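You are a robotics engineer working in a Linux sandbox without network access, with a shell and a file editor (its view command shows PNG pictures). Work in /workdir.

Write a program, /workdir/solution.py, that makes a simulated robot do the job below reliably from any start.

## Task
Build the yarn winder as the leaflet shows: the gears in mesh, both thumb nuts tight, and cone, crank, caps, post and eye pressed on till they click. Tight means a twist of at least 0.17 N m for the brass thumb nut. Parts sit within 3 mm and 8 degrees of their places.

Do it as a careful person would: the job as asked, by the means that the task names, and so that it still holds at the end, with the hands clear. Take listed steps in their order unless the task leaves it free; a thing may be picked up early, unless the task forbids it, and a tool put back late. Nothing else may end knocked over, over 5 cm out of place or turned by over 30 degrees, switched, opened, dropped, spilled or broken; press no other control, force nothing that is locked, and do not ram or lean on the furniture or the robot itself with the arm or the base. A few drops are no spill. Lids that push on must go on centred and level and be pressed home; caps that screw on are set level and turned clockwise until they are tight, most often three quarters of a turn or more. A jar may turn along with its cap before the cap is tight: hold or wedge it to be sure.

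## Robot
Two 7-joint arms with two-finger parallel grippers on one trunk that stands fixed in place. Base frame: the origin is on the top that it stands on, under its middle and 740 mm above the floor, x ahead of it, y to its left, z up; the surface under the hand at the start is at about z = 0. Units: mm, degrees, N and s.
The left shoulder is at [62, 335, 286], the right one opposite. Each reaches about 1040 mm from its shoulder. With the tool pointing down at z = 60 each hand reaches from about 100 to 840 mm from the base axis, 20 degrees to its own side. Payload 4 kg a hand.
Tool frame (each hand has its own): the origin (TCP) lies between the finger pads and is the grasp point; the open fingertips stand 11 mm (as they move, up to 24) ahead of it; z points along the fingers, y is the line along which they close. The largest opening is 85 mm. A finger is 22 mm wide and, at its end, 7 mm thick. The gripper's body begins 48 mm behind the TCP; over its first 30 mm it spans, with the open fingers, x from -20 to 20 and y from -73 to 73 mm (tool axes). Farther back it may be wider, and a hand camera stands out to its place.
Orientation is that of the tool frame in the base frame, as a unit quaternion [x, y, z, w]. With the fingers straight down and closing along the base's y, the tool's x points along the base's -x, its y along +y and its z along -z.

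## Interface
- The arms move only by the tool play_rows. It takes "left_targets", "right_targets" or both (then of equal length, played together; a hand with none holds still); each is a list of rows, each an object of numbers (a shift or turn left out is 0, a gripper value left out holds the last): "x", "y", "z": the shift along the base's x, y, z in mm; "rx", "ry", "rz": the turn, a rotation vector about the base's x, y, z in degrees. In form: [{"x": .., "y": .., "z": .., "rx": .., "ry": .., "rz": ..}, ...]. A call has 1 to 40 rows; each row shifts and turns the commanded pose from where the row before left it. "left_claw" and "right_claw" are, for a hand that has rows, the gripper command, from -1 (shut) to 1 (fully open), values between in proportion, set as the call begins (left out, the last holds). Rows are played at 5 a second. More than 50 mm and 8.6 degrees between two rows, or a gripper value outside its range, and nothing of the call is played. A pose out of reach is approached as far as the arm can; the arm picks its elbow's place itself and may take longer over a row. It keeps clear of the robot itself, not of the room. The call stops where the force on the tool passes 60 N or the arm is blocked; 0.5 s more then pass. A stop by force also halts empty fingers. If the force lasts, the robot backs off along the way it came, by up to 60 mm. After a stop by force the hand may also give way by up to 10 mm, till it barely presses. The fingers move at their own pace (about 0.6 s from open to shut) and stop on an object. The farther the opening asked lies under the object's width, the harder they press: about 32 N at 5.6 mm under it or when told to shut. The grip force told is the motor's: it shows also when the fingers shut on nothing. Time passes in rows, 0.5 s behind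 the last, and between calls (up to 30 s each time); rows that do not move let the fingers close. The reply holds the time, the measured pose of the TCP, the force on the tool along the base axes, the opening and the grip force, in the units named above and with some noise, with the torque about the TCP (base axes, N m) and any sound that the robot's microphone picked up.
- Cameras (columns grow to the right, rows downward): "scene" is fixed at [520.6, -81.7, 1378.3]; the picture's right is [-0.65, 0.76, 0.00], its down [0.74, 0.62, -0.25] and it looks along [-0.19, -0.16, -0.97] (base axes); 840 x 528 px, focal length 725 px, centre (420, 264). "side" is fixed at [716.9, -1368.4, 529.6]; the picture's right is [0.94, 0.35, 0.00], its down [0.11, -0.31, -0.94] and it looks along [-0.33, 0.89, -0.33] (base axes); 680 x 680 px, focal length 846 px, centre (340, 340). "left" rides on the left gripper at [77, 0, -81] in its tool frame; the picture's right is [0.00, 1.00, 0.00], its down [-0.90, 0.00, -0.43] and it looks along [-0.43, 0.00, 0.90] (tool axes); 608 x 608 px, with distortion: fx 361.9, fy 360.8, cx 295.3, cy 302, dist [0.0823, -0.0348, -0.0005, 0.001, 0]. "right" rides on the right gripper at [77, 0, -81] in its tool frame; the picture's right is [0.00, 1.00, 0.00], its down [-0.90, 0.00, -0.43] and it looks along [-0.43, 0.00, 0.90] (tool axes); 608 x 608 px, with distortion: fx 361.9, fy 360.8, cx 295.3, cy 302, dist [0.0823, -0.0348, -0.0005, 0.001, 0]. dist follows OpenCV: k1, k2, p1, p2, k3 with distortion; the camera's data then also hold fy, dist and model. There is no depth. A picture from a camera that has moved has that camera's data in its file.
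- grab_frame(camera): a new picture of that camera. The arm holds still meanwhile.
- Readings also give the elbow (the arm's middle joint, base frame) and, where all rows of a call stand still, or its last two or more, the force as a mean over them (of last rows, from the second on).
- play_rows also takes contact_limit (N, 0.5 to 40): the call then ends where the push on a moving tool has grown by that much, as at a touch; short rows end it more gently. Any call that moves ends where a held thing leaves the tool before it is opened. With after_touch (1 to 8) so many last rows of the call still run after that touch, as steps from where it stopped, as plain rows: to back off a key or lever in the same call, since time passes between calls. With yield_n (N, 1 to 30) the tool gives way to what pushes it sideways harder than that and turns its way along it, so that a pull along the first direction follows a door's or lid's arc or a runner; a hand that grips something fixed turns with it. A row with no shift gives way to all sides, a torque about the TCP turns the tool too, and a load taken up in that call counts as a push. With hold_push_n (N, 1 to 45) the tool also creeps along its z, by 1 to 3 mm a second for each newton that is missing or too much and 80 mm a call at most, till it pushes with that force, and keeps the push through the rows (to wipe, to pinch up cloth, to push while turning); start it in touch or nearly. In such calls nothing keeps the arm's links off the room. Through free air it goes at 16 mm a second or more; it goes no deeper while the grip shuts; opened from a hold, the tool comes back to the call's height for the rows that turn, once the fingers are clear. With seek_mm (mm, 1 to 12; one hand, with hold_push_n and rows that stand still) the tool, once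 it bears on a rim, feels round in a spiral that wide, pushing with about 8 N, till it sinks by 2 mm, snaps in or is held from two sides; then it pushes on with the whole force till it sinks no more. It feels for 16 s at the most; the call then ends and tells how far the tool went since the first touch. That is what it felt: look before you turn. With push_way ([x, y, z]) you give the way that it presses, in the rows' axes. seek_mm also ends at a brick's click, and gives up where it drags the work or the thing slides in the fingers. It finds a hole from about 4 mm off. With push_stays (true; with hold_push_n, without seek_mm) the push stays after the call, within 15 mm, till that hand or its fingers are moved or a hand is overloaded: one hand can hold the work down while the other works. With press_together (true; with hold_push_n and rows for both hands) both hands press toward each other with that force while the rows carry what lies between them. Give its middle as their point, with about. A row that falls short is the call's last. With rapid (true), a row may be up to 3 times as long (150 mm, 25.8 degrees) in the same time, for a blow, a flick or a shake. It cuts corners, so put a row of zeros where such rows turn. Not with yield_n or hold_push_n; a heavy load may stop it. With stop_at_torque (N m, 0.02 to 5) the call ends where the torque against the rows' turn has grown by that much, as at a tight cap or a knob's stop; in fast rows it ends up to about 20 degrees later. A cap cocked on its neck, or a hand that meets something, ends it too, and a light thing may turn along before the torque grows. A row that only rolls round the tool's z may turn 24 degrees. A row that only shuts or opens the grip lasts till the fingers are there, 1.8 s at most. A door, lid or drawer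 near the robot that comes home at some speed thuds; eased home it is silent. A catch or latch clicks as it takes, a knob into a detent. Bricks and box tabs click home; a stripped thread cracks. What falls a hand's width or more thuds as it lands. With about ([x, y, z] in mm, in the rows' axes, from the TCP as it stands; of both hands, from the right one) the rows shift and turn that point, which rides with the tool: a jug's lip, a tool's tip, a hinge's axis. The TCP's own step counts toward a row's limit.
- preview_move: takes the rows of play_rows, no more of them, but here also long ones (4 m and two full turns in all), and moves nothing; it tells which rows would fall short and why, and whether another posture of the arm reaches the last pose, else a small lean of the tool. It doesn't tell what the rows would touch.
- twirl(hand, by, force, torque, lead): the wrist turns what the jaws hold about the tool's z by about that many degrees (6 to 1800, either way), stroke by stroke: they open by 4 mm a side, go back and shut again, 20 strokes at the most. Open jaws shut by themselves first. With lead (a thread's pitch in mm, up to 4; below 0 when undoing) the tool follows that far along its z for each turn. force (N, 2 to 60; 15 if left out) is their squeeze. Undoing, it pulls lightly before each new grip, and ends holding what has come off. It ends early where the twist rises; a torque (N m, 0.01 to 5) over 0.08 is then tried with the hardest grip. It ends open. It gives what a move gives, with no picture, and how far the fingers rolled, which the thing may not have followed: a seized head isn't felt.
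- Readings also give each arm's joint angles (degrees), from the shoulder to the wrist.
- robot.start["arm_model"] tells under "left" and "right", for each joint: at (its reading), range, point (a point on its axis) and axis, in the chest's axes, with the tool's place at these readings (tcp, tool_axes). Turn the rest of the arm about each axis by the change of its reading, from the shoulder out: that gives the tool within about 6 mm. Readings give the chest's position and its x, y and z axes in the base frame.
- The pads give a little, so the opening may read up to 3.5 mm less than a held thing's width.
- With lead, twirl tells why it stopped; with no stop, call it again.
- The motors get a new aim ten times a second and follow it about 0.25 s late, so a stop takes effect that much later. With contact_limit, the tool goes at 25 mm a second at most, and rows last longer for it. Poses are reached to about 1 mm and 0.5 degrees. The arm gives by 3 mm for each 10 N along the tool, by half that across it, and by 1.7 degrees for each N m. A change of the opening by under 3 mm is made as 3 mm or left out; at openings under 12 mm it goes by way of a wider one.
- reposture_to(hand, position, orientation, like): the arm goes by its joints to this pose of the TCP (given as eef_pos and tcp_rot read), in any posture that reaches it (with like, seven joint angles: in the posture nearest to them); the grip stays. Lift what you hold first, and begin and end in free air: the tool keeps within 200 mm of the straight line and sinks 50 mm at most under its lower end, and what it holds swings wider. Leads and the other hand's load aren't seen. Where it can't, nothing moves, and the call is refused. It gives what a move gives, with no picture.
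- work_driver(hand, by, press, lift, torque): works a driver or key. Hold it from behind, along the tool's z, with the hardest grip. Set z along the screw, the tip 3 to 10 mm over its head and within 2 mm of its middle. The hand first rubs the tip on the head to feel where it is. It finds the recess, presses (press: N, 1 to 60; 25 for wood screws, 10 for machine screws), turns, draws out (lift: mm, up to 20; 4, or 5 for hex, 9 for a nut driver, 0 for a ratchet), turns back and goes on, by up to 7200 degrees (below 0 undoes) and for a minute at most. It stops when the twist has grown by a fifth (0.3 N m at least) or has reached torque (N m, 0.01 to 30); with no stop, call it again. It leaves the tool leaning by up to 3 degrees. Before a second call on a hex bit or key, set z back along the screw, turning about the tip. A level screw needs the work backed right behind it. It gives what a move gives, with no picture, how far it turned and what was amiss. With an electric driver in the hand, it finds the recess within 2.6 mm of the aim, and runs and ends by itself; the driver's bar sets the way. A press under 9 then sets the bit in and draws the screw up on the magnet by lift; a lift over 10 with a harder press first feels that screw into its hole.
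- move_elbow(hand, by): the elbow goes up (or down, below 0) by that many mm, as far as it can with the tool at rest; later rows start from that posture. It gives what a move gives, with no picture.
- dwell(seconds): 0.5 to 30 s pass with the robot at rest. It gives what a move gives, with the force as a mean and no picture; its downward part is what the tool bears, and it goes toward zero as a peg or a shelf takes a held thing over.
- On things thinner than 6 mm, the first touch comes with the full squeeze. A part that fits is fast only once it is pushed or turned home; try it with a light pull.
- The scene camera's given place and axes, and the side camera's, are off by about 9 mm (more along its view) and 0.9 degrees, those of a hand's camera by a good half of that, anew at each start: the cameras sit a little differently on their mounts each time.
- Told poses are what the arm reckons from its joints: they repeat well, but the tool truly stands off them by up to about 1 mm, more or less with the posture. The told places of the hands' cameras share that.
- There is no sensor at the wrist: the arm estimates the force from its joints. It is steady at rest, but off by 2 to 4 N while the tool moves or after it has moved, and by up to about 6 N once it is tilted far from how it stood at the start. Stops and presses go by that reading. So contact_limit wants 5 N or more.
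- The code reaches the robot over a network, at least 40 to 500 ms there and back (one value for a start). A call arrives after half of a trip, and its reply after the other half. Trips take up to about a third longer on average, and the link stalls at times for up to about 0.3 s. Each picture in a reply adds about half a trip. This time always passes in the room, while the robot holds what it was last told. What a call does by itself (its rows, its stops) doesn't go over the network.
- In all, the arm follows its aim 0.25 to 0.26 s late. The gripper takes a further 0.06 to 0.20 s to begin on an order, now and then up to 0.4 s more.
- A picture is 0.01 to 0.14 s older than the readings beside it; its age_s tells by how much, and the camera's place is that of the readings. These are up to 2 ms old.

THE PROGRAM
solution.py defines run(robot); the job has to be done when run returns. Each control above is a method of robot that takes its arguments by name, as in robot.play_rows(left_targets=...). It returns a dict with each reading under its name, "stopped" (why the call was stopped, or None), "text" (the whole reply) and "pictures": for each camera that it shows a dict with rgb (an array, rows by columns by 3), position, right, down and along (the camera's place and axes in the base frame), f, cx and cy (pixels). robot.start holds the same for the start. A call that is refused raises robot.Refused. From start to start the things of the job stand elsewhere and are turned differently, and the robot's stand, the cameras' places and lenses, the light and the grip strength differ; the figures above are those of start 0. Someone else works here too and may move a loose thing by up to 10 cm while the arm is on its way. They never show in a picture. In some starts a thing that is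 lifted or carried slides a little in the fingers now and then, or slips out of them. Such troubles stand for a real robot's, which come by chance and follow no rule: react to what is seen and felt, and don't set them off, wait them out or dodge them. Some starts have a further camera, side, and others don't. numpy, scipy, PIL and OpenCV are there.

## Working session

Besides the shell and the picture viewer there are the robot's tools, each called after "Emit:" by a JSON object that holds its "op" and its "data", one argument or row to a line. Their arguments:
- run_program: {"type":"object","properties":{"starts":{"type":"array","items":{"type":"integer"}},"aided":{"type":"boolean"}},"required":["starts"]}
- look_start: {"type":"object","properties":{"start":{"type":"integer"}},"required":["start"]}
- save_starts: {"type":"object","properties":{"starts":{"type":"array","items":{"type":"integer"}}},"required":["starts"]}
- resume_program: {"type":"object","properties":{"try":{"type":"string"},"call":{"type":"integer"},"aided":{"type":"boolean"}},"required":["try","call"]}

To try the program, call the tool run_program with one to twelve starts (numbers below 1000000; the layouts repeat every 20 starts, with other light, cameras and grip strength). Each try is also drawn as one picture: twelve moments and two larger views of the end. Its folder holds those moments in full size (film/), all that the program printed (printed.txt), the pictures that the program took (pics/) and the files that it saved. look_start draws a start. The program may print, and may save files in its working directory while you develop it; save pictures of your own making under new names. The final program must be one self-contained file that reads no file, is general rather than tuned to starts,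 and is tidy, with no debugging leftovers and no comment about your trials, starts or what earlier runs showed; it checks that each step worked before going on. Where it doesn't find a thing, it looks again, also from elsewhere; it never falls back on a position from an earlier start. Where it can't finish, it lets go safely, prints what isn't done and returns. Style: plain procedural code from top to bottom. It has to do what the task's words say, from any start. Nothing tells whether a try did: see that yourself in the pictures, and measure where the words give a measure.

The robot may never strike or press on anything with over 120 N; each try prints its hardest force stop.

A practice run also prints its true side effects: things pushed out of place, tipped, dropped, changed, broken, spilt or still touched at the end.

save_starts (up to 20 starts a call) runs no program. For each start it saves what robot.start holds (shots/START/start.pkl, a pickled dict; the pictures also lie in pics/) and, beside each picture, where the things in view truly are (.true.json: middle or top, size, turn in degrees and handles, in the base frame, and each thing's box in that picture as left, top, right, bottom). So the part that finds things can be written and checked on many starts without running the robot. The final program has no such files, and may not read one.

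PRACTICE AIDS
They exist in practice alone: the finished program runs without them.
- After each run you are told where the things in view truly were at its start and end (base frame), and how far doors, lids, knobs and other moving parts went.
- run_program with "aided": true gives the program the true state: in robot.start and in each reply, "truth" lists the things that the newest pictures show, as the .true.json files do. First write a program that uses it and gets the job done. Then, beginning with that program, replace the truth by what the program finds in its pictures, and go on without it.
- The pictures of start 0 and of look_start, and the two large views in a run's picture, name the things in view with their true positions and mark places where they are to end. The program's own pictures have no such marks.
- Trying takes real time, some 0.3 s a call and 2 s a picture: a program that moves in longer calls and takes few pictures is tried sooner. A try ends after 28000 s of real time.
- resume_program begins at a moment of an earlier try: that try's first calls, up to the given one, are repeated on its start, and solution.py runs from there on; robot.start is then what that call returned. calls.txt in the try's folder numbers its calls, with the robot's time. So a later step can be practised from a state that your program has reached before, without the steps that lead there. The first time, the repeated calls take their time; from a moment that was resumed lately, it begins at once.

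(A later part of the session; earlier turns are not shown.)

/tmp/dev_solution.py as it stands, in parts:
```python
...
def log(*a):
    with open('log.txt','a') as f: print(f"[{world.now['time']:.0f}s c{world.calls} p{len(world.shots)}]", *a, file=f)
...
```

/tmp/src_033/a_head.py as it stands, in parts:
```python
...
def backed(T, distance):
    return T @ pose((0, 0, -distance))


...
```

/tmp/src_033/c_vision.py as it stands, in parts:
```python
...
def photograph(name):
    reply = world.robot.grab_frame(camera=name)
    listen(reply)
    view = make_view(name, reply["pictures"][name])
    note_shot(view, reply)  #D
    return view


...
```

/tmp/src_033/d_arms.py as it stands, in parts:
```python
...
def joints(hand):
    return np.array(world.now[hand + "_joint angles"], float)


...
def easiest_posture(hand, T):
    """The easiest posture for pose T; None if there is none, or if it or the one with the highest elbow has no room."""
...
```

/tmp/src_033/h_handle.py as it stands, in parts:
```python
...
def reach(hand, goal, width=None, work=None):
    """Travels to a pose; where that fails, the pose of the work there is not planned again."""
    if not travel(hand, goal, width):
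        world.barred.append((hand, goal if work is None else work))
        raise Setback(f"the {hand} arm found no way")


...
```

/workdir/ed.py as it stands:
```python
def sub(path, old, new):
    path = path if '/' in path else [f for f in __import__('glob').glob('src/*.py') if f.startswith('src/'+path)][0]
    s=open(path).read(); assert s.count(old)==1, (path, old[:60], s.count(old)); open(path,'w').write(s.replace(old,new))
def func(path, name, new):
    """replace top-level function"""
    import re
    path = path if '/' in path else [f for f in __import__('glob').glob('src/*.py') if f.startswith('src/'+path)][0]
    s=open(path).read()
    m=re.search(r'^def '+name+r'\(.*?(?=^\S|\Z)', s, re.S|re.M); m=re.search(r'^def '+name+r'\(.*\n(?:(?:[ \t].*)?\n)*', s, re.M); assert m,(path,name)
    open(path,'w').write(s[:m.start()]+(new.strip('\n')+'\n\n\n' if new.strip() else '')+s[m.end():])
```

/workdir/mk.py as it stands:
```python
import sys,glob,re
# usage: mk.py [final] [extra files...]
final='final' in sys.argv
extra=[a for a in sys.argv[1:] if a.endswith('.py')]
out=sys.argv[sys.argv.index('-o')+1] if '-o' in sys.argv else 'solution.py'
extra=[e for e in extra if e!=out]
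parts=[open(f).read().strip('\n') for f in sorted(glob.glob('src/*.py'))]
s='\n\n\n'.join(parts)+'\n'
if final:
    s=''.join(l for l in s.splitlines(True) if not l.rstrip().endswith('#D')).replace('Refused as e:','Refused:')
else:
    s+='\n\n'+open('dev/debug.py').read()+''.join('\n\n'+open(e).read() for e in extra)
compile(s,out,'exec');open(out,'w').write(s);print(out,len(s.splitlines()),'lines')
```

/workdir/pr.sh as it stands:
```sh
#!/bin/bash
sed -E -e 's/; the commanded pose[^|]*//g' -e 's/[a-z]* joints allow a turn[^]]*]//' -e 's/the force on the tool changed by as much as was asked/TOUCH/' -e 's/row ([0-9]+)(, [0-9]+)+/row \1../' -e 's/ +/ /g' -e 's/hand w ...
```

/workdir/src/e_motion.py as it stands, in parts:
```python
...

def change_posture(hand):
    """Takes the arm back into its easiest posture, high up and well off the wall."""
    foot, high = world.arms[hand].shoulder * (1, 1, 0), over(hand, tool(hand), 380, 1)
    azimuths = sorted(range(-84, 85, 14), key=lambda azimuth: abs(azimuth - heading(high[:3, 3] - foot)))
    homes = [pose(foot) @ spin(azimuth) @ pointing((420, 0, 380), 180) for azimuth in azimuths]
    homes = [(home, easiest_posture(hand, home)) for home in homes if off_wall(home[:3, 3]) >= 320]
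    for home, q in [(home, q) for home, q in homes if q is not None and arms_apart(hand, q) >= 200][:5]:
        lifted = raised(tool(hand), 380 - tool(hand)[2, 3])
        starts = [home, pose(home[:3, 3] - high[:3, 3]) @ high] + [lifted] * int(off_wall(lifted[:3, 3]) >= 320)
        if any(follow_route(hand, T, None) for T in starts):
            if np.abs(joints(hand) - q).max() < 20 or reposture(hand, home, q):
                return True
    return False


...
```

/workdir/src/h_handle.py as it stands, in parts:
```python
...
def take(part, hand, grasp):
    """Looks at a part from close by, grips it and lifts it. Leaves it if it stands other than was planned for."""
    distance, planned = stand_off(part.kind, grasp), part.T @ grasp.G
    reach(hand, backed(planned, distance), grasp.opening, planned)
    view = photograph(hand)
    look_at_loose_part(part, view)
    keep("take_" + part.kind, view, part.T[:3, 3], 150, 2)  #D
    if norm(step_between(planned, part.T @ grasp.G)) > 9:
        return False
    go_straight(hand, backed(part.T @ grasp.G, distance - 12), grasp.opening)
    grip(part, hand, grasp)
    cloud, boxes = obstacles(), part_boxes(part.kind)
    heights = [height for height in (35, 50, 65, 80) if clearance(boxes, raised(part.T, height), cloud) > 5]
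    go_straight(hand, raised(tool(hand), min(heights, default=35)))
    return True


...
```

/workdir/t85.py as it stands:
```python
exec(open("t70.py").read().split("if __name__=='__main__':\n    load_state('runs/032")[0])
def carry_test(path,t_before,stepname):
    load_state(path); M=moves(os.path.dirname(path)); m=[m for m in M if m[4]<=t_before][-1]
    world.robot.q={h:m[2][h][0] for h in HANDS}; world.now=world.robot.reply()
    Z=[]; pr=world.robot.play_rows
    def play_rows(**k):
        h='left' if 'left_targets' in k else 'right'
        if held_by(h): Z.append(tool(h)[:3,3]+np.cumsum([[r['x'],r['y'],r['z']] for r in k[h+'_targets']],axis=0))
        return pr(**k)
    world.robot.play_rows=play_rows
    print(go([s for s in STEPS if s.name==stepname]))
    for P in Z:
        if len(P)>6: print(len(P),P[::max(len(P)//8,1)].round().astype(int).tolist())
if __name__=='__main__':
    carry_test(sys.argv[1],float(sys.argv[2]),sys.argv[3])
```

```bash
cd /workdir; python3 - <<'E'
from ed import *
sub('h_','''    reach(hand, backed(planned, distance), grasp.opening, planned)
    view = photograph(hand)
    look_at_loose_part''','''    reach(hand, backed(planned, distance), grasp.opening, planned)
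    if is_wound_up(hand, backed(planned, distance)):
        log("wound up", hand, joints(hand).round())  #D
        change_posture(hand)
        reach(hand, backed(planned, distance), grasp.opening, planned)
    view = photograph(hand)
    look_at_loose_part''')
sub('e_','''def change_posture(hand):''','''def is_wound_up(hand, T):
    """Whether the shoulder has turned the long way round to pose T, and leaves little room to carry a part away."""
    turned = joints(hand)[0]
    return min(abs(turned), abs(turned - easiest_posture(hand, T)[0])) > 100


def change_posture(hand):''')
E
python3 mk.py; export OMP_NUM_THREADS=1; (V=1 python3 t85.py runs/033_start205/state_drive_gear_0.pkl 431 "drive gear" | cut -c1-260 &  V=1 python3 t85.py runs/033_start205/state_crank_0.pkl 1334 crank | cut -c1-260 > /tmp/b.txt; wait; cat /tmp/b.txt)
```

```text
solution.py 2591 lines
    STEP drive gear 0 call 0
    detour drive gear right 30 (184.6,-332.4,-1.0) yaw 78.5 lean 0.0 to (383.7,20.5,0.0) yaw 100.0 lean 0.0
       posture right [148. -39. 125. 132.  32.  62. -31.] [  9.  27.  -2. 131.   6.  53.   3.]
    wound up right [148. -39. 125. 132.  32.  62. -31.]
       elbow right [148. -39. 125. 132.  32.  62. -31.] 32 to [173. -28. 163. 131.  15.  53.  -4.] 8 [-0. -0.  0.  0. -0.  0.]
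       preview: short: reach
       preview: short: reach
       preview: short: reach
       preview: short: reach
       preview: short: reach
       preview: short: reach
       preview: short: reach
       preview: short: reach
       preview: short: reach
       preview: short: reach
       preview: short: reach
       preview: short: reach
       preview: short: reach
       preview: short: reach
       preview: short: reach
       preview: short: reach
       reposture right [166.   1. 160. 101.   6. 109.  13.] [54. 15. -3. 76.  1. 89. -0.]
    grip drive gear right tilt 30 [-0.  0.  0.  0. -0. -0.] 
    set down drive gear [-0. -0. -2.  0. -0. -0.] 
       elbow right [ 49.  62.  10.  49. -10. 100.  -1.] 7 to [46. 62.  4. 49. -5. 99. -3.] 2 [-0. -0. -0.  0. -0. -0.]
    grip drive gear right tilt 0 [-0. -0. -0.  0. -0. -0.] 
    hover [-0.  0. 30. -0. -0. -0.] 
OK cpu 19 t 52 prev-short 16 repost 1 detours {'drive gear': 1}  elbows 2 worst [129, 159, 388]
21 [[216, -319, 87], [258, -295, 107], [286, -274, 140], [321, -241, 158], [352, -201, 159], [372, -163, 139], [387, -124, 108], [396, -80, 92], [398, -34, 93], [392, 14, 87], [390, 25, 87]]
18 [[389, 1, 94], [398, -37, 94], [402, -75, 94], [400, -130, 96], [392, -174, 107], [382, -207, 133], [368, -237, 155], [343, -278, 153], [320, -305, 117]]
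    STEP crank 0 call 0
    detour crank right 75 (378.2,-415.2,13.1) yaw -75.1 lean 90.0 to (308.9,-29.9,0.0) yaw -20.0 lean 0.0
       posture right [107. -27. 138. 141.  35.  11.  17.] [-39.  21.  -3. 140. -49.  14.  98.]
    wound up right [107. -27. 138. 141.  35.  11.  17.]
       elbow right [  2.  22.  81.  81. -23.  93.  30.] 34 to [-40.  10.  16.  80.  -3.  88.   8.] 4 [-0.  0. -0. -0. -0. -0.]
       reposture right [-43.  15.  19.  77.  -5.  90.   5.] [-58.  15.  -3.  76.   1.  89.  -0.]
    grip crank right tilt 75 [-0.  0. -0. -0. -0. -0.] 
    set down crank [-0.  -0.   4.1 26.9 -6.   0. ] 
    grip crank right tilt 0 [ 0. -0.  0.  0.  0.  0.] 
    hover [-0. -0. 13.  0.  0.  0.] 
    pushed [ 0. -0.  0.  0.  0. -0.]
OK cpu 7 t 45 prev-short 0 repost 1 detours {'crank': 1}  elbows 1 worst [134, 144, 334]
20 [[370, -438, 64], [394, -397, 64], [410, -350, 71], [417, -301, 71], [416, -252, 71], [406, -203, 71], [392, -156, 71], [377, -112, 64], [358, -68, 71], [342, -38, 71]]
20 [[321, -52, 60], [343, -94, 75], [352, -113, 107], [359, -133, 139], [369, -166, 180], [377, -214, 200], [380, -255, 180], [379, -282, 142], [354, -298, 128], [319, -302, 121]]
```

```bash
cd /workdir; ls runs/033_start200/film; python3 - <<'E'
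import cv2,glob,numpy as np
ims=[]
for d in sorted(glob.glob('runs/033_start*')):
    im=cv2.imread(d+'/film.png'); a=im[600:1000,760:1160].copy(); b=im[600:1000,120:520]
    cv2.putText(a,d[-3:],(5,25),0,0.9,(0,0,255),2); ims.append(a)
cv2.imwrite('v/a.png',np.vstack([np.hstack(ims[:4]),np.hstack(ims[4:])]))
E
for s in 200 201 202 205 206 208 210; do echo $s $(grep -c "SOUND heard: snap" runs/033_start$s/log.txt) $(grep "check \(post\|eye\|green\)" runs/033_start$s/log.txt | sed 's/.*check//' | tr -s ' '); done
```

```text
00_0s.png
01_67s.png
02_148s.png
03_242s.png
04_339s.png
05_469s.png
06_612s.png
07_792s.png
08_968s.png
09_1137s.png
10_1295s.png
11_1510s.png
200 6 green cap [0. 0. 0.7 0. 0. 0. ] 0.58 [] post [ 0. 0. 0.4 0. 0. -0.2] 0.30 [] eye [0. 0. 0.3 0. 0. 0.3] 0.50 []
201 6 green cap [0. 0. 0. 0. 0. 0.] 0.60 [] post [ 0. 0. -0.4 0. 0. -0.2] 0.43 [] eye [ 0. 0. 0.3 0. 0. -0.5] 0.56 []
202 5 green cap [0. 0. 1. 0. 0. 0.] 0.60 [] post [ 0. 0. 0.5 0. 0. -1.4] 0.31 [] eye [ 0. 0. 1.1 0. 0. -0.4] 0.51 []
205 6 green cap [0. 0. 0.5 0. 0. 0. ] 0.58 [] post [0. 0. 0.7 0. 0. 0.5] 0.30 [] eye [0. 0. 0.5 0. 0. 1.5] 0.53 []
206 6 green cap [0. 0. 0.3 0. 0. 0. ] 0.49 [] post [0. 0. 0.1 0. 0. 0.6] 0.39 [] eye [ 0. 0. -0. 0. 0. -0.6] 0.58 []
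208 6 green cap [0. 0. 1.1 0. 0. 0. ] 0.61 [] post [ 0. 0. 0.9 0. 0. -0.1] 0.47 [] eye [0. 0. 0.8 0. 0. 0.8] 0.58 []
210 5 green cap [ 0. 0. -0.4 0. 0. 0. ] 0.66 [] post [ 0. 0. -0.9 0. 0. -0.9] 0.22 [] eye [ 0. 0. -0.1 0. 0. -0. ] 0.61 []
```

View /workdir/v/a.png

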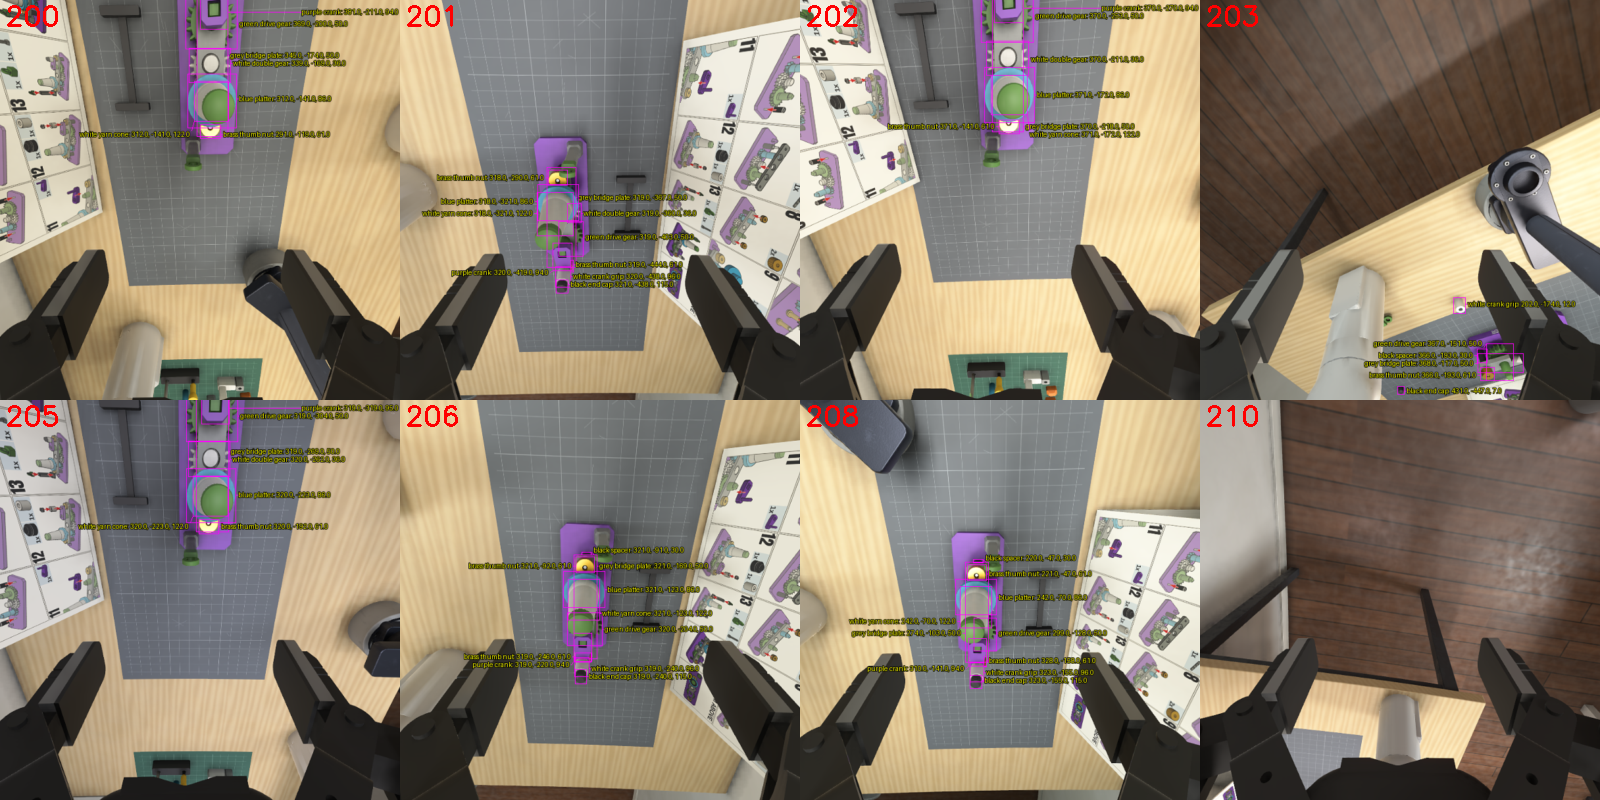

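```bash
cd /workdir; for s in 202 210; do echo == $s; W=170 ./pr.sh 033_start$s | awk '/STEP cone/{p=1} p' | grep "STEP\|SOUND\|check\|pushed\|pressed\|lower\|sought"; done
```

```text
== 202
[1005s c380 p71] STEP cone 0 call 451
[1116s c422 p77] lower [ 0.5 0.9 2.5 -0. -0.3 -0.2] F [0.3, 1.1, -0.6] M [-0.23, 0.04, 0.09] w 32.8 g 34.7
[1118s c423 p77] SOUND heard: snap
[1118s c423 p77] pushed [ 2.3 2.3 1.1 0.3 -0.3 -0.1]
[1121s c425 p78] check cone [0. 0. 2.2 0. 0. 0. ] 0.49 []
[1121s c425 p79] STEP green cap 0 call 504
[1154s c435 p81] lower [ 0.1 0.2 6.8 0.2 -0.1 0.2] F [2.0, 2.1, -1.0] M [-0.32, 0.4, -0.04] w 28.0 g 34.8
[1157s c436 p81] SOUND the right tool went since the first touch: [0.6, 0.6, 0.0] | heard: snap | stopped in row 4 (right hand): it sank and bears again, or is held from 
[1157s c436 p81] sought [ 1.4 1.3 -0.1 0.1 -0. 0.2]
[1160s c438 p82] check green cap [0. 0. 1. 0. 0. 0.] 0.60 []
[1160s c438 p83] STEP crank 0 call 521
[1268s c478 p89] lower [0.1 0.2 1.7 0.1 0. 0.1] F [1.0, 2.1, -1.3] M [-0.38, 0.26, 0.07] w 26.0 g 34.9
[1269s c479 p89] SOUND heard: snap
[1269s c479 p89] pushed [ 0.2 0.4 0.4 -0.1 0.1 0. ]
[1272s c481 p90] check crank [ 0. 0. 1.2 0. 0. -0. ] 0.59 []
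[1272s c481 p91] STEP grip 0 call 572
[1304s c491 p93] lower [ 1. -0.4 0.8 -0. 0.1 0.2] F [0.5, 1.3, -1.0] M [-0.34, 0.12, 0.02] w 19.6 g 34.8
[1306s c493 p94] check grip [0. 0. 1. 0. 0. 0.] 0.49 []
[1306s c493 p95] STEP end cap 0 call 588
[1329s c503 p97] lower [ 0.4 -1.2 0.9 -0.2 -0.1 0.1] F [1.0, 0.3, -0.6] M [-0.19, 0.11, 0.11] w 15.5 g 35.1
[1330s c504 p97] SOUND heard: snap
[1330s c504 p97] pushed [ 2.2 -2.4 -1. -0.5 -0.5 -0.2]
[1334s c506 p98] check end cap [ 0. 0. 10.4 0. 0. 0. ] 0.17 []
[1334s c506 p99] STEP post 0 call 605
[1360s c516 p101] lower [ 0.3 0.5 2.2 0. -0.1 -0.2] F [2.1, 1.9, 0.2] M [-0.38, 0.39, 0.15] w 14.0 g 34.8
[1361s c517 p101] SOUND heard: snap
[1361s c517 p101] pushed [ 0.4 0.4 0.9 0. -0.3 0.2]
[1365s c519 p102] check post [ 0. 0. 0.5 0. 0. -1.4] 0.31 []
[1365s c519 p103] STEP eye 0 call 622
[1479s c564 p109] lower [-0.1 0.1 2.4 -0.3 -0.3 -0.3] F [0.7, 2.3, -0.1] M [-0.3, 0.19, 0.06] w 18.8 g 34.6
[1481s c565 p109] SOUND heard: snap
[1481s c565 p109] pushed [ 1. 0.6 0.6 -0. -0.2 0.2]
[1484s c567 p110] check eye [ 0. 0. 1.1 0. 0. -0.4] 0.51 []
== 210
[1136s c425 p71] STEP cone 0 call 496
[1202s c449 p75] lower [ 0.6 -0.1 1.6 0.1 -0.3 -0.2] F [0.8, 0.0, 0.3] M [-0.1, 0.15, 0.13] w 32.8 g 34.5
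[1204s c450 p75] SOUND heard: snap
[1204s c450 p75] pushed [ 1.9 -0.1 0.2 0.3 -0.1 0. ]
[1207s c452 p76] check cone [0. 0. 0.3 0. 0. 0. ] 0.66 []
[1207s c452 p77] STEP green cap 0 call 529
[1229s c462 p79] lower [ 0.9 -0.6 1.3 -0.1 -0.1 -0.1] F [1.6, 0.6, 1.4] M [0.0, 0.33, 0.21] w 27.5 g 34.5
[1230s c463 p79] SOUND heard: snap
[1230s c463 p79] pushed [ 1.7 -1. -0.4 -0.1 -0.4 -0.1]
[1233s c465 p80] check green cap [ 0. 0. -0.4 0. 0. 0. ] 0.66 []
[1233s c465 p81] STEP crank 0 call 546
[1306s c500 p86] lower [-0.1 -0.2 8.7 -0. 0. -0.3] F [-0.1, -2.2, 0.0] M [0.39, 0.12, 0.15] w 26.0 g 34.9
[1318s c501 p86] sought [ 1.3 -0.9 8.9 -0.2 0.9 1.4]
[1337s c503 p86] sought [-0.8 0.1 1.1 -0.7 0.7 10.9]
[1338s c504 p86] SOUND heard: snap
[1338s c504 p86] pushed [-0.7 0.1 0.1 -0.8 0.2 -0.7]
[1341s c506 p87] check crank [ 0. 0. 0.5 0. 0. -0.9] 0.59 []
[1341s c506 p88] STEP grip 0 call 594
[1370s c516 p90] lower [ 0.5 -0.3 0.6 -0.1 0.2 -0.1] F [1.2, 0.2, 1.5] M [0.0, 0.11, 0.04] w 19.6 g 35.1
[1372s c518 p91] check grip [0. 0. 0.9 0. 0. 0. ] 0.76 []
[1372s c518 p92] STEP end cap 0 call 610
[1396s c529 p94] lower [ 1.6 -2. 5.5 0. -0.3 -0. ] F [0.7, -0.7, 0.7] M [0.03, -0.14, 0.02] w 16.0 g 34.8
[1398s c530 p94] SOUND the left tool went since the first touch: [0.2, 0.6, -7.7] | heard: snap | stopped in row 4 (left hand): it sank and bears again, or is held from t
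[1398s c530 p94] sought [ 0.8 -0.8 -2.5 0.2 -0.5 0.2]
[1400s c532 p95] check end cap [ 0. 0. -0.1 0. 0. 0. ] 0.23 []
[1400s c532 p96] STEP post 0 call 628
[1421s c542 p98] lower [ 1. -0.6 1.9 -0.3 -0.7 -0.2] F [1.7, -0.7, 0.4] M [-0.09, -0.03, 0.08] w 13.9 g 34.6
[1422s c543 p98] SOUND heard: snap
[1422s c543 p98] pushed [ 1.5 -1.2 0.6 -0.3 -0.2 0.6]
[1425s c545 p99] check post [ 0. 0. -0.9 0. 0. -0.9] 0.22 []
[1425s c545 p100] STEP eye 0 call 645
[1498s c582 p104] lower [ 1.2 0.9 9.5 0.2 -0.1 -0. ] F [1.5, -0.9, -1.2] M [0.12, 0.18, 0.07] w 18.9 g 34.5
[1502s c583 p104] sought [ 1.4 -0.7 1.8 0.4 0.3 -0.1]
[1504s c584 p104] SOUND heard: snap
[1504s c584 p104] pushed [ 1.8 -0.7 0.3 0.4 0.4 -0.1]
[1506s c586 p105] check eye [ 0. 0. -0.1 0. 0. -0. ] 0.61 []
```

```bash
cd /workdir; python3 mk.py; rm -rf /tmp/src_034; cp -r src /tmp/src_034; pgrep -f "t[0-9][0-9].py"
```

```text
solution.py 2591 lines
```

Emit:
{"op": "run_program", "data": {
  "starts": [204,209,212,213,215,223,227,238]
}}

```text
start 204: the program ran to its end; ended at 1480 s after 683 calls; force stops 0; side effects: none; picture: runs/034_start204/film.png
truly, at the start (base frame, mm): brass bush middle [459.0, -26.0, 14.0], turned 157.0 degrees; brass bush middle [284.0, -284.0, 14.0], turned -152.0 degrees; brass bush middle [284.0, -454.0, 14.0], turned -90.0 degrees; blue pinion middle [261.0, 107.0, 33.0], turned -87.0 degrees; white double gear middle [501.0, 144.0, 19.0], turned 116.0 degrees; green drive gear middle [183.0, -531.0, 33.0], turned -36.0 degrees; black spacer middle [219.0, -137.0, 16.0], turned 8.0 degrees; black spacer middle [292.0, -140.0, 16.0], turned 111.0 degrees; grey bridge plate middle [480.0, -213.0, 16.0], turned -90.0 degrees; white crank grip middle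 [447.0, -544.0, 12.0], turned 48.0 degrees; blue platter middle [275.0, 9.0, 14.0], turned -49.0 degrees; brass thumb nut middle [156.0, -414.0, 7.0], turned -24.0 degrees; brass thumb nut middle [386.0, -488.0, 7.0], turned 44.0 degrees; purple crank middle [389.0, -372.0, 12.0], turned 93.0 degrees; black end cap middle [454.0, -348.0, 7.0], turned 5.0 degrees; white yarn cone middle [130.0, 7.0, 17.0], turned -89.0 degrees
truly, at the end (base frame, mm): brass bush middle [370.0, -171.0, 28.0], turned 54.0 degrees; brass bush middle [371.0, -252.0, 28.0], turned -106.0 degrees; brass bush middle [371.0, -210.0, 28.0], turned -46.0 degrees; blue pinion middle [370.0, -171.0, 50.0], turned -82.0 degrees; white double gear middle [371.0, -210.0, 36.0], turned 88.0 degrees; green drive gear middle [371.0, -253.0, 50.0], turned 93.0 degrees; black spacer middle [371.0, -294.0, 30.0], turned -143.0 degrees; black spacer middle [369.0, -140.0, 30.0], turned 52.0 degrees; grey bridge plate middle [370.0, -217.0, 50.0], turned -89.0 degrees; white crank grip middle [373.0, -286.0, 97.0], turned 155.0 degrees; blue platter middle [370.0, -171.0, 86.0], turned -82.0 degrees; brass thumb nut middle [371.0, -294.0, 61.0], turned 94.0 degrees; brass thumb nut middle [370.0, -140.0, 61.0], turned 152.0 degrees; purple crank middle [372.0, -268.0, 95.0], turned -87.0 degrees; black end cap middle [373.0, -287.0, 116.0], turned 81.0 degrees; white yarn cone middle [370.0, -171.0, 122.0], turned 64.0 degrees
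The yarn winder is built.

start 209: the program ran to its end; ended at 1812 s after 753 calls; force stops 0; side effects: none; picture: runs/034_start209/film.png
truly, at the start (base frame, mm): brass bush middle [111.0, -130.0, 14.0], turned -151.0 degrees; brass bush middle [308.0, -283.0, 14.0], turned -174.0 degrees; brass bush middle [287.0, -359.0, 14.0], turned -106.0 degrees; blue pinion middle [207.0, -294.0, 33.0], turned -26.0 degrees; white double gear middle [264.0, 181.0, 19.0], turned 180.0 degrees; green drive gear middle [209.0, -374.0, 33.0], turned 135.0 degrees; black spacer middle [349.0, -251.0, 16.0], turned 109.0 degrees; black spacer middle [335.0, -333.0, 16.0], turned 152.0 degrees; grey bridge plate middle [379.0, -115.0, 16.0], turned -94.0 degrees; white crank grip middle [146.0, -221.0, 12.0], turned -33.0 degrees; blue platter middle [249.0, 68.0, 14.0], turned -111.0 degrees; brass thumb nut middle [122.0, -174.0, 7.0], turned 174.0 degrees; brass thumb nut middle [198.0, -180.0, 7.0], turned 20.0 degrees; purple crank middle [243.0, -540.0, 12.0], turned -133.0 degrees; black end cap middle [398.0, -340.0, 7.0], turned 87.0 degrees; white yarn cone middle [106.0, 140.0, 17.0], turned 132.0 degrees
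truly, at the end (base frame, mm): brass bush middle [270.0, -109.0, 28.0], turned 15.0 degrees; brass bush middle [271.0, -70.0, 28.0], turned 161.0 degrees; brass bush middle [269.0, -151.0, 28.0], turned -8.0 degrees; blue pinion middle [271.0, -70.0, 50.0], turned -140.0 degrees; white double gear middle [269.0, -109.0, 36.0], turned 116.0 degrees; green drive gear middle [269.0, -152.0, 50.0], turned 78.0 degrees; black spacer middle [271.0, -39.0, 30.0], turned 94.0 degrees; black spacer middle [268.0, -193.0, 30.0], turned -29.0 degrees; grey bridge plate middle [270.0, -116.0, 50.0], turned -91.0 degrees; white crank grip middle [261.0, -186.0, 97.0], turned -153.0 degrees; blue platter middle [271.0, -70.0, 86.0], turned 38.0 degrees; brass thumb nut middle [268.0, -193.0, 61.0], turned -54.0 degrees; brass thumb nut middle [271.0, -39.0, 61.0], turned 107.0 degrees; purple crank middle [266.0, -167.0, 95.0], turned -102.0 degrees; black end cap middle [261.0, -186.0, 115.0], turned -123.0 degrees; white yarn cone middle [271.0, -70.0, 122.0], turned 162.0 degrees
double gear: a part is not where it was
The yarn winder is built.

start 212: the program ran to its end; ended at 1686 s after 758 calls; force stops 0; side effects: none; picture: runs/034_start212/film.png
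truly, at the start (base frame, mm): brass bush middle [129.0, 167.0, 14.0], turned 55.0 degrees; brass bush middle [170.0, -235.0, 14.0], turned -68.0 degrees; brass bush middle [262.0, -82.0, 14.0], turned 21.0 degrees; blue pinion middle [480.0, 251.0, 33.0], turned -119.0 degrees; white double gear middle [227.0, -155.0, 19.0], turned -129.0 degrees; green drive gear middle [469.0, -381.0, 33.0], turned 88.0 degrees; black spacer middle [359.0, -402.0, 16.0], turned -65.0 degrees; black spacer middle [292.0, -283.0, 16.0], turned -50.0 degrees; grey bridge plate middle [480.0, -113.0, 16.0], turned -90.0 degrees; white crank grip middle [585.0, -363.0, 12.0], turned 56.0 degrees; blue platter middle [294.0, 182.0, 14.0], turned 129.0 degrees; brass thumb nut middle [433.0, -270.0, 7.0], turned 70.0 degrees; brass thumb nut middle [358.0, -454.0, 7.0], turned -16.0 degrees; purple crank middle [227.0, -303.0, 12.0], turned 71.0 degrees; black end cap middle [266.0, -433.0, 7.0], turned -115.0 degrees; white yarn cone middle [568.0, 183.0, 17.0], turned 37.0 degrees
truly, at the end (base frame, mm): brass bush middle [370.0, -110.0, 28.0], turned -97.0 degrees; brass bush middle [370.0, -152.0, 28.0], turned 8.0 degrees; brass bush middle [371.0, -72.0, 28.0], turned 98.0 degrees; blue pinion middle [371.0, -72.0, 50.0], turned -82.0 degrees; white double gear middle [370.0, -110.0, 36.0], turned -95.0 degrees; green drive gear middle [370.0, -153.0, 50.0], turned 94.0 degrees; black spacer middle [371.0, -41.0, 30.0], turned 84.0 degrees; black spacer middle [370.0, -195.0, 30.0], turned 54.0 degrees; grey bridge plate middle [370.0, -117.0, 50.0], turned -91.0 degrees; white crank grip middle [372.0, -188.0, 96.0], turned 58.0 degrees; blue platter middle [371.0,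 -72.0, 86.0], turned 8.0 degrees; brass thumb nut middle [371.0, -40.0, 61.0], turned 172.0 degrees; brass thumb nut middle [369.0, -194.0, 61.0], turned 115.0 degrees; purple crank middle [371.0, -169.0, 94.0], turned -86.0 degrees; black end cap middle [372.0, -188.0, 115.0], turned -160.0 degrees; white yarn cone middle [371.0, -72.0, 122.0], turned 79.0 degrees
second spacer: a part is not where it was
first nut: the grip on the nut failed
first nut: a part is not where it was
The yarn winder is built.

start 213: the program ran to its end; ended at 1635 s after 666 calls; force stops 0; side effects: none; picture: runs/034_start213/film.png
truly, at the start (base frame, mm): brass bush middle [164.0, -124.0, 14.0], turned 145.0 degrees; brass bush middle [214.0, 18.0, 14.0], turned 89.0 degrees; brass bush middle [423.0, -15.0, 14.0], turned -128.0 degrees; blue pinion middle [205.0, 89.0, 33.0], turned 43.0 degrees; white double gear middle [335.0, -37.0, 19.0], turned -62.0 degrees; green drive gear middle [488.0, -525.0, 33.0], turned 34.0 degrees; black spacer middle [490.0, -378.0, 16.0], turned -158.0 degrees; black spacer middle [319.0, -373.0, 16.0], turned 91.0 degrees; grey bridge plate middle [480.0, -213.0, 16.0], turned -90.0 degrees; white crank grip middle [310.0, -575.0, 12.0], turned -15.0 degrees; blue platter middle [266.0, -147.0, 14.0], turned 41.0 degrees; brass thumb nut middle [323.0, -448.0, 7.0], turned 112.0 degrees; brass thumb nut middle [289.0, -303.0, 7.0], turned -114.0 degrees; purple crank middle [399.0, -360.0, 12.0], turned -89.0 degrees; black end cap middle [487.0, -607.0, 7.0], turned 12.0 degrees; white yarn cone middle [536.0, 154.0, 17.0], turned 170.0 degrees
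truly, at the end (base frame, mm): brass bush middle [367.0, -252.0, 28.0], turned -151.0 degrees; brass bush middle [366.0, -210.0, 28.0], turned 14.0 degrees; brass bush middle [366.0, -171.0, 28.0], turned -123.0 degrees; blue pinion middle [366.0, -171.0, 50.0], turned -93.0 degrees; white double gear middle [366.0, -211.0, 36.0], turned -89.0 degrees; green drive gear middle [367.0, -253.0, 50.0], turned -87.0 degrees; black spacer middle [365.0, -141.0, 30.0], turned -142.0 degrees; black spacer middle [368.0, -294.0, 30.0], turned -73.0 degrees; grey bridge plate middle [367.0, -218.0, 50.0], turned -89.0 degrees; white crank grip middle [369.0, -288.0, 96.0], turned -151.0 degrees; blue platter middle [366.0, -171.0, 86.0], turned 87.0 degrees; brass thumb nut middle [366.0, -140.0, 61.0], turned -26.0 degrees; brass thumb nut middle [367.0, -294.0, 61.0], turned -14.0 degrees; purple crank middle [368.0, -269.0, 94.0], turned -87.0 degrees; black end cap middle [369.0, -289.0, 115.0], turned 58.0 degrees; white yarn cone middle [366.0, -171.0, 122.0], turned 46.0 degrees
crank: the crank slipped out of the fingers
The yarn winder is built.

start 215: the program ran to its end; ended at 1674 s after 687 calls; force stops 0; side effects: none; picture: runs/034_start215/film.png
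truly, at the start (base frame, mm): brass bush middle [399.0, -43.0, 14.0], turned -39.0 degrees; brass bush middle [363.0, -111.0, 14.0], turned -168.0 degrees; brass bush middle [284.0, -79.0, 14.0], turned -110.0 degrees; blue pinion middle [493.0, 50.0, 33.0], turned -70.0 degrees; white double gear middle [254.0, 154.0, 19.0], turned 8.0 degrees; green drive gear middle [240.0, -447.0, 33.0], turned 124.0 degrees; black spacer middle [190.0, -238.0, 16.0], turned 154.0 degrees; black spacer middle [309.0, -571.0, 16.0], turned -76.0 degrees; grey bridge plate middle [430.0, -263.0, 16.0], turned -90.0 degrees; white crank grip middle [84.0, -458.0, 12.0], turned 60.0 degrees; blue platter middle [227.0, 19.0, 14.0], turned -110.0 degrees; brass thumb nut middle [135.0, -309.0, 7.0], turned -15.0 degrees; brass thumb nut middle [210.0, -601.0, 7.0], turned -66.0 degrees; purple crank middle [409.0, -635.0, 12.0], turned -91.0 degrees; black end cap middle [165.0, -417.0, 7.0], turned 165.0 degrees; white yarn cone middle [196.0, -103.0, 17.0], turned 67.0 degrees
truly, at the end (base frame, mm): brass bush middle [317.0, -224.0, 28.0], turned 88.0 degrees; brass bush middle [316.0, -263.0, 28.0], turned -158.0 degrees; brass bush middle [315.0, -305.0, 28.0], turned -147.0 degrees; blue pinion middle [316.0, -224.0, 50.0], turned 22.0 degrees; white double gear middle [316.0, -263.0, 36.0], turned -47.0 degrees; green drive gear middle [315.0, -305.0, 50.0], turned -95.0 degrees; black spacer middle [314.0, -347.0, 30.0], turned 151.0 degrees; black spacer middle [317.0, -194.0, 30.0], turned -33.0 degrees; grey bridge plate middle [315.0, -269.0, 50.0], turned -91.0 degrees; white crank grip middle [311.0, -339.0, 97.0], turned -60.0 degrees; blue platter middle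 [316.0, -224.0, 86.0], turned 112.0 degrees; brass thumb nut middle [314.0, -347.0, 61.0], turned -127.0 degrees; brass thumb nut middle [317.0, -193.0, 61.0], turned -43.0 degrees; purple crank middle [313.0, -320.0, 95.0], turned -96.0 degrees; black end cap middle [312.0, -340.0, 116.0], turned 135.0 degrees; white yarn cone middle [316.0, -224.0, 122.0], turned -30.0 degrees
The yarn winder is built.

start 223: the program ran to its end; ended at 1994 s after 788 calls; force stops 0; side effects: none; picture: runs/034_start223/film.png
truly, at the start (base frame, mm): brass bush middle [447.0, 6.0, 14.0], turned 105.0 degrees; brass bush middle [332.0, 182.0, 14.0], turned 28.0 degrees; brass bush middle [222.0, 84.0, 14.0], turned -12.0 degrees; blue pinion middle [464.0, 102.0, 33.0], turned 129.0 degrees; white double gear middle [157.0, 109.0, 19.0], turned 161.0 degrees; green drive gear middle [346.0, -354.0, 33.0], turned -4.0 degrees; black spacer middle [175.0, -10.0, 16.0], turned -176.0 degrees; black spacer middle [339.0, -452.0, 16.0], turned -48.0 degrees; grey bridge plate middle [486.0, -115.0, 16.0], turned -90.0 degrees; white crank grip middle [202.0, -174.0, 12.0], turned -114.0 degrees; blue platter middle [410.0, 222.0, 14.0], turned -130.0 degrees; brass thumb nut middle [501.0, -447.0, 7.0], turned -179.0 degrees; brass thumb nut middle [437.0, -289.0, 7.0], turned 140.0 degrees; purple crank middle [600.0, -381.0, 12.0], turned -45.0 degrees; black end cap middle [431.0, -447.0, 7.0], turned 44.0 degrees; white yarn cone middle [575.0, 181.0, 17.0], turned -178.0 degrees
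truly, at the end (base frame, mm): brass bush middle [371.0, -73.0, 28.0], turned -61.0 degrees; brass bush middle [370.0, -112.0, 28.0], turned 132.0 degrees; brass bush middle [370.0, -154.0, 28.0], turned -40.0 degrees; blue pinion middle [371.0, -73.0, 50.0], turned 87.0 degrees; white double gear middle [370.0, -112.0, 36.0], turned 89.0 degrees; green drive gear middle [370.0, -154.0, 50.0], turned 92.0 degrees; black spacer middle [369.0, -195.0, 30.0], turned 78.0 degrees; black spacer middle [372.0, -42.0, 30.0], turned -64.0 degrees; grey bridge plate middle [370.0, -119.0, 50.0], turned -91.0 degrees; white crank grip middle [371.0, -189.0, 97.0], turned -84.0 degrees; blue platter middle [371.0, -73.0, 86.0], turned -93.0 degrees; brass thumb nut middle [371.0, -42.0, 61.0], turned -7.0 degrees; brass thumb nut middle [369.0, -196.0, 61.0], turned -72.0 degrees; purple crank middle [370.0, -170.0, 95.0], turned -88.0 degrees; black end cap middle [371.0, -189.0, 116.0], turned 28.0 degrees; white yarn cone middle [371.0, -73.0, 122.0], turned 168.0 degrees
double gear: a part is not where it was
second nut: the nut slipped out of the fingers
second nut: the nut slipped out of the fingers
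crank: the crank slipped out of the fingers
crank: the crank slipped out of the fingers
The yarn winder is built.

start 227: the program ran to its end; ended at 1763 s after 679 calls; force stops 0; side effects: none; picture: runs/034_start227/film.png
truly, at the start (base frame, mm): brass bush middle [281.0, -16.0, 14.0], turned 50.0 degrees; brass bush middle [480.0, -138.0, 14.0], turned 58.0 degrees; brass bush middle [678.0, -396.0, 14.0], turned -105.0 degrees; blue pinion middle [420.0, 46.0, 33.0], turned -155.0 degrees; white double gear middle [89.0, -184.0, 19.0], turned 109.0 degrees; green drive gear middle [622.0, -464.0, 33.0], turned 89.0 degrees; black spacer middle [369.0, -456.0, 16.0], turned -71.0 degrees; black spacer middle [753.0, -502.0, 16.0], turned 108.0 degrees; grey bridge plate middle [563.0, -237.0, 16.0], turned -40.0 degrees; white crank grip middle [662.0, -559.0, 12.0], turned -49.0 degrees; blue platter middle [271.0, -368.0, 14.0], turned 92.0 degrees; brass thumb nut middle [858.0, -479.0, 7.0], turned 108.0 degrees; brass thumb nut middle [569.0, -612.0, 7.0], turned -12.0 degrees; purple crank middle [460.0, -469.0, 12.0], turned -178.0 degrees; black end cap middle [404.0, -368.0, 7.0], turned 137.0 degrees; white yarn cone middle [312.0, -214.0, 17.0], turned 3.0 degrees
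truly, at the end (base frame, mm): brass bush middle [505.0, -343.0, 28.0], turned 67.0 degrees; brass bush middle [476.0, -312.0, 28.0], turned 84.0 degrees; brass bush middle [450.0, -284.0, 28.0], turned -51.0 degrees; blue pinion middle [449.0, -284.0, 50.0], turned 143.0 degrees; white double gear middle [476.0, -312.0, 36.0], turned -51.0 degrees; green drive gear middle [505.0, -343.0, 50.0], turned -125.0 degrees; black spacer middle [430.0, -261.0, 30.0], turned 2.0 degrees; black spacer middle [533.0, -374.0, 30.0], turned -39.0 degrees; grey bridge plate middle [481.0, -317.0, 50.0], turned -48.0 degrees; white crank grip middle [533.0, -364.0, 97.0], turned 40.0 degrees; blue platter middle [450.0, -284.0, 86.0], turned 144.0 degrees; brass thumb nut middle [533.0, -374.0, 61.0], turned -107.0 degrees; brass thumb nut middle [429.0, -261.0, 61.0], turned 76.0 degrees; purple crank middle [518.0, -353.0, 94.0], turned -36.0 degrees; black end cap middle [534.0, -364.0, 115.0], turned -75.0 degrees; white yarn cone middle [450.0, -284.0, 122.0], turned 144.0 degrees
The yarn winder is built.

start 238: the program ran to its end; ended at 1727 s after 726 calls; force stops 0; side effects: none; picture: runs/034_start238/film.png
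truly, at the start (base frame, mm): brass bush middle [316.0, -194.0, 14.0], turned -21.0 degrees; brass bush middle [89.0, -45.0, 14.0], turned 162.0 degrees; brass bush middle [447.0, -274.0, 14.0], turned -67.0 degrees; blue pinion middle [271.0, 108.0, 33.0], turned -109.0 degrees; white double gear middle [51.0, 166.0, 19.0], turned -162.0 degrees; green drive gear middle [546.0, -371.0, 33.0], turned 127.0 degrees; black spacer middle [218.0, -92.0, 16.0], turned -150.0 degrees; black spacer middle [420.0, -221.0, 16.0], turned 6.0 degrees; grey bridge plate middle [419.0, -23.0, 16.0], turned -45.0 degrees; white crank grip middle [649.0, -328.0, 12.0], turned -93.0 degrees; blue platter middle [153.0, 24.0, 14.0], turned -23.0 degrees; brass thumb nut middle [519.0, -172.0, 7.0], turned -135.0 degrees; brass thumb nut middle [375.0, -295.0, 7.0], turned 105.0 degrees; purple crank middle [722.0, -159.0, 12.0], turned -154.0 degrees; black end cap middle [417.0, -76.0, 7.0], turned -31.0 degrees; white yarn cone middle [105.0, -123.0, 17.0], turned -158.0 degrees
truly, at the end (base frame, mm): brass bush middle [337.0, -98.0, 28.0], turned 123.0 degrees; brass bush middle [366.0, -128.0, 28.0], turned -146.0 degrees; brass bush middle [310.0, -70.0, 28.0], turned -81.0 degrees; blue pinion middle [310.0, -70.0, 50.0], turned -49.0 degrees; white double gear middle [337.0, -98.0, 36.0], turned 136.0 degrees; green drive gear middle [367.0, -128.0, 50.0], turned 136.0 degrees; black spacer middle [395.0, -158.0, 30.0], turned 148.0 degrees; black spacer middle [288.0, -48.0, 30.0], turned 19.0 degrees; grey bridge plate middle [342.0, -103.0, 50.0], turned -46.0 degrees; white crank grip middle [392.0, -152.0, 97.0], turned -62.0 degrees; blue platter middle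 [310.0, -70.0, 86.0], turned 41.0 degrees; brass thumb nut middle [288.0, -48.0, 61.0], turned -117.0 degrees; brass thumb nut middle [396.0, -158.0, 61.0], turned -169.0 degrees; purple crank middle [379.0, -139.0, 94.0], turned -44.0 degrees; black end cap middle [393.0, -153.0, 115.0], turned 87.0 degrees; white yarn cone middle [310.0, -70.0, 122.0], turned 88.0 degrees
first bush: a part is not where it was
third bush: the bush slipped out of the fingers
double gear: the double gear slipped out of the fingers
The yarn winder is built.
```

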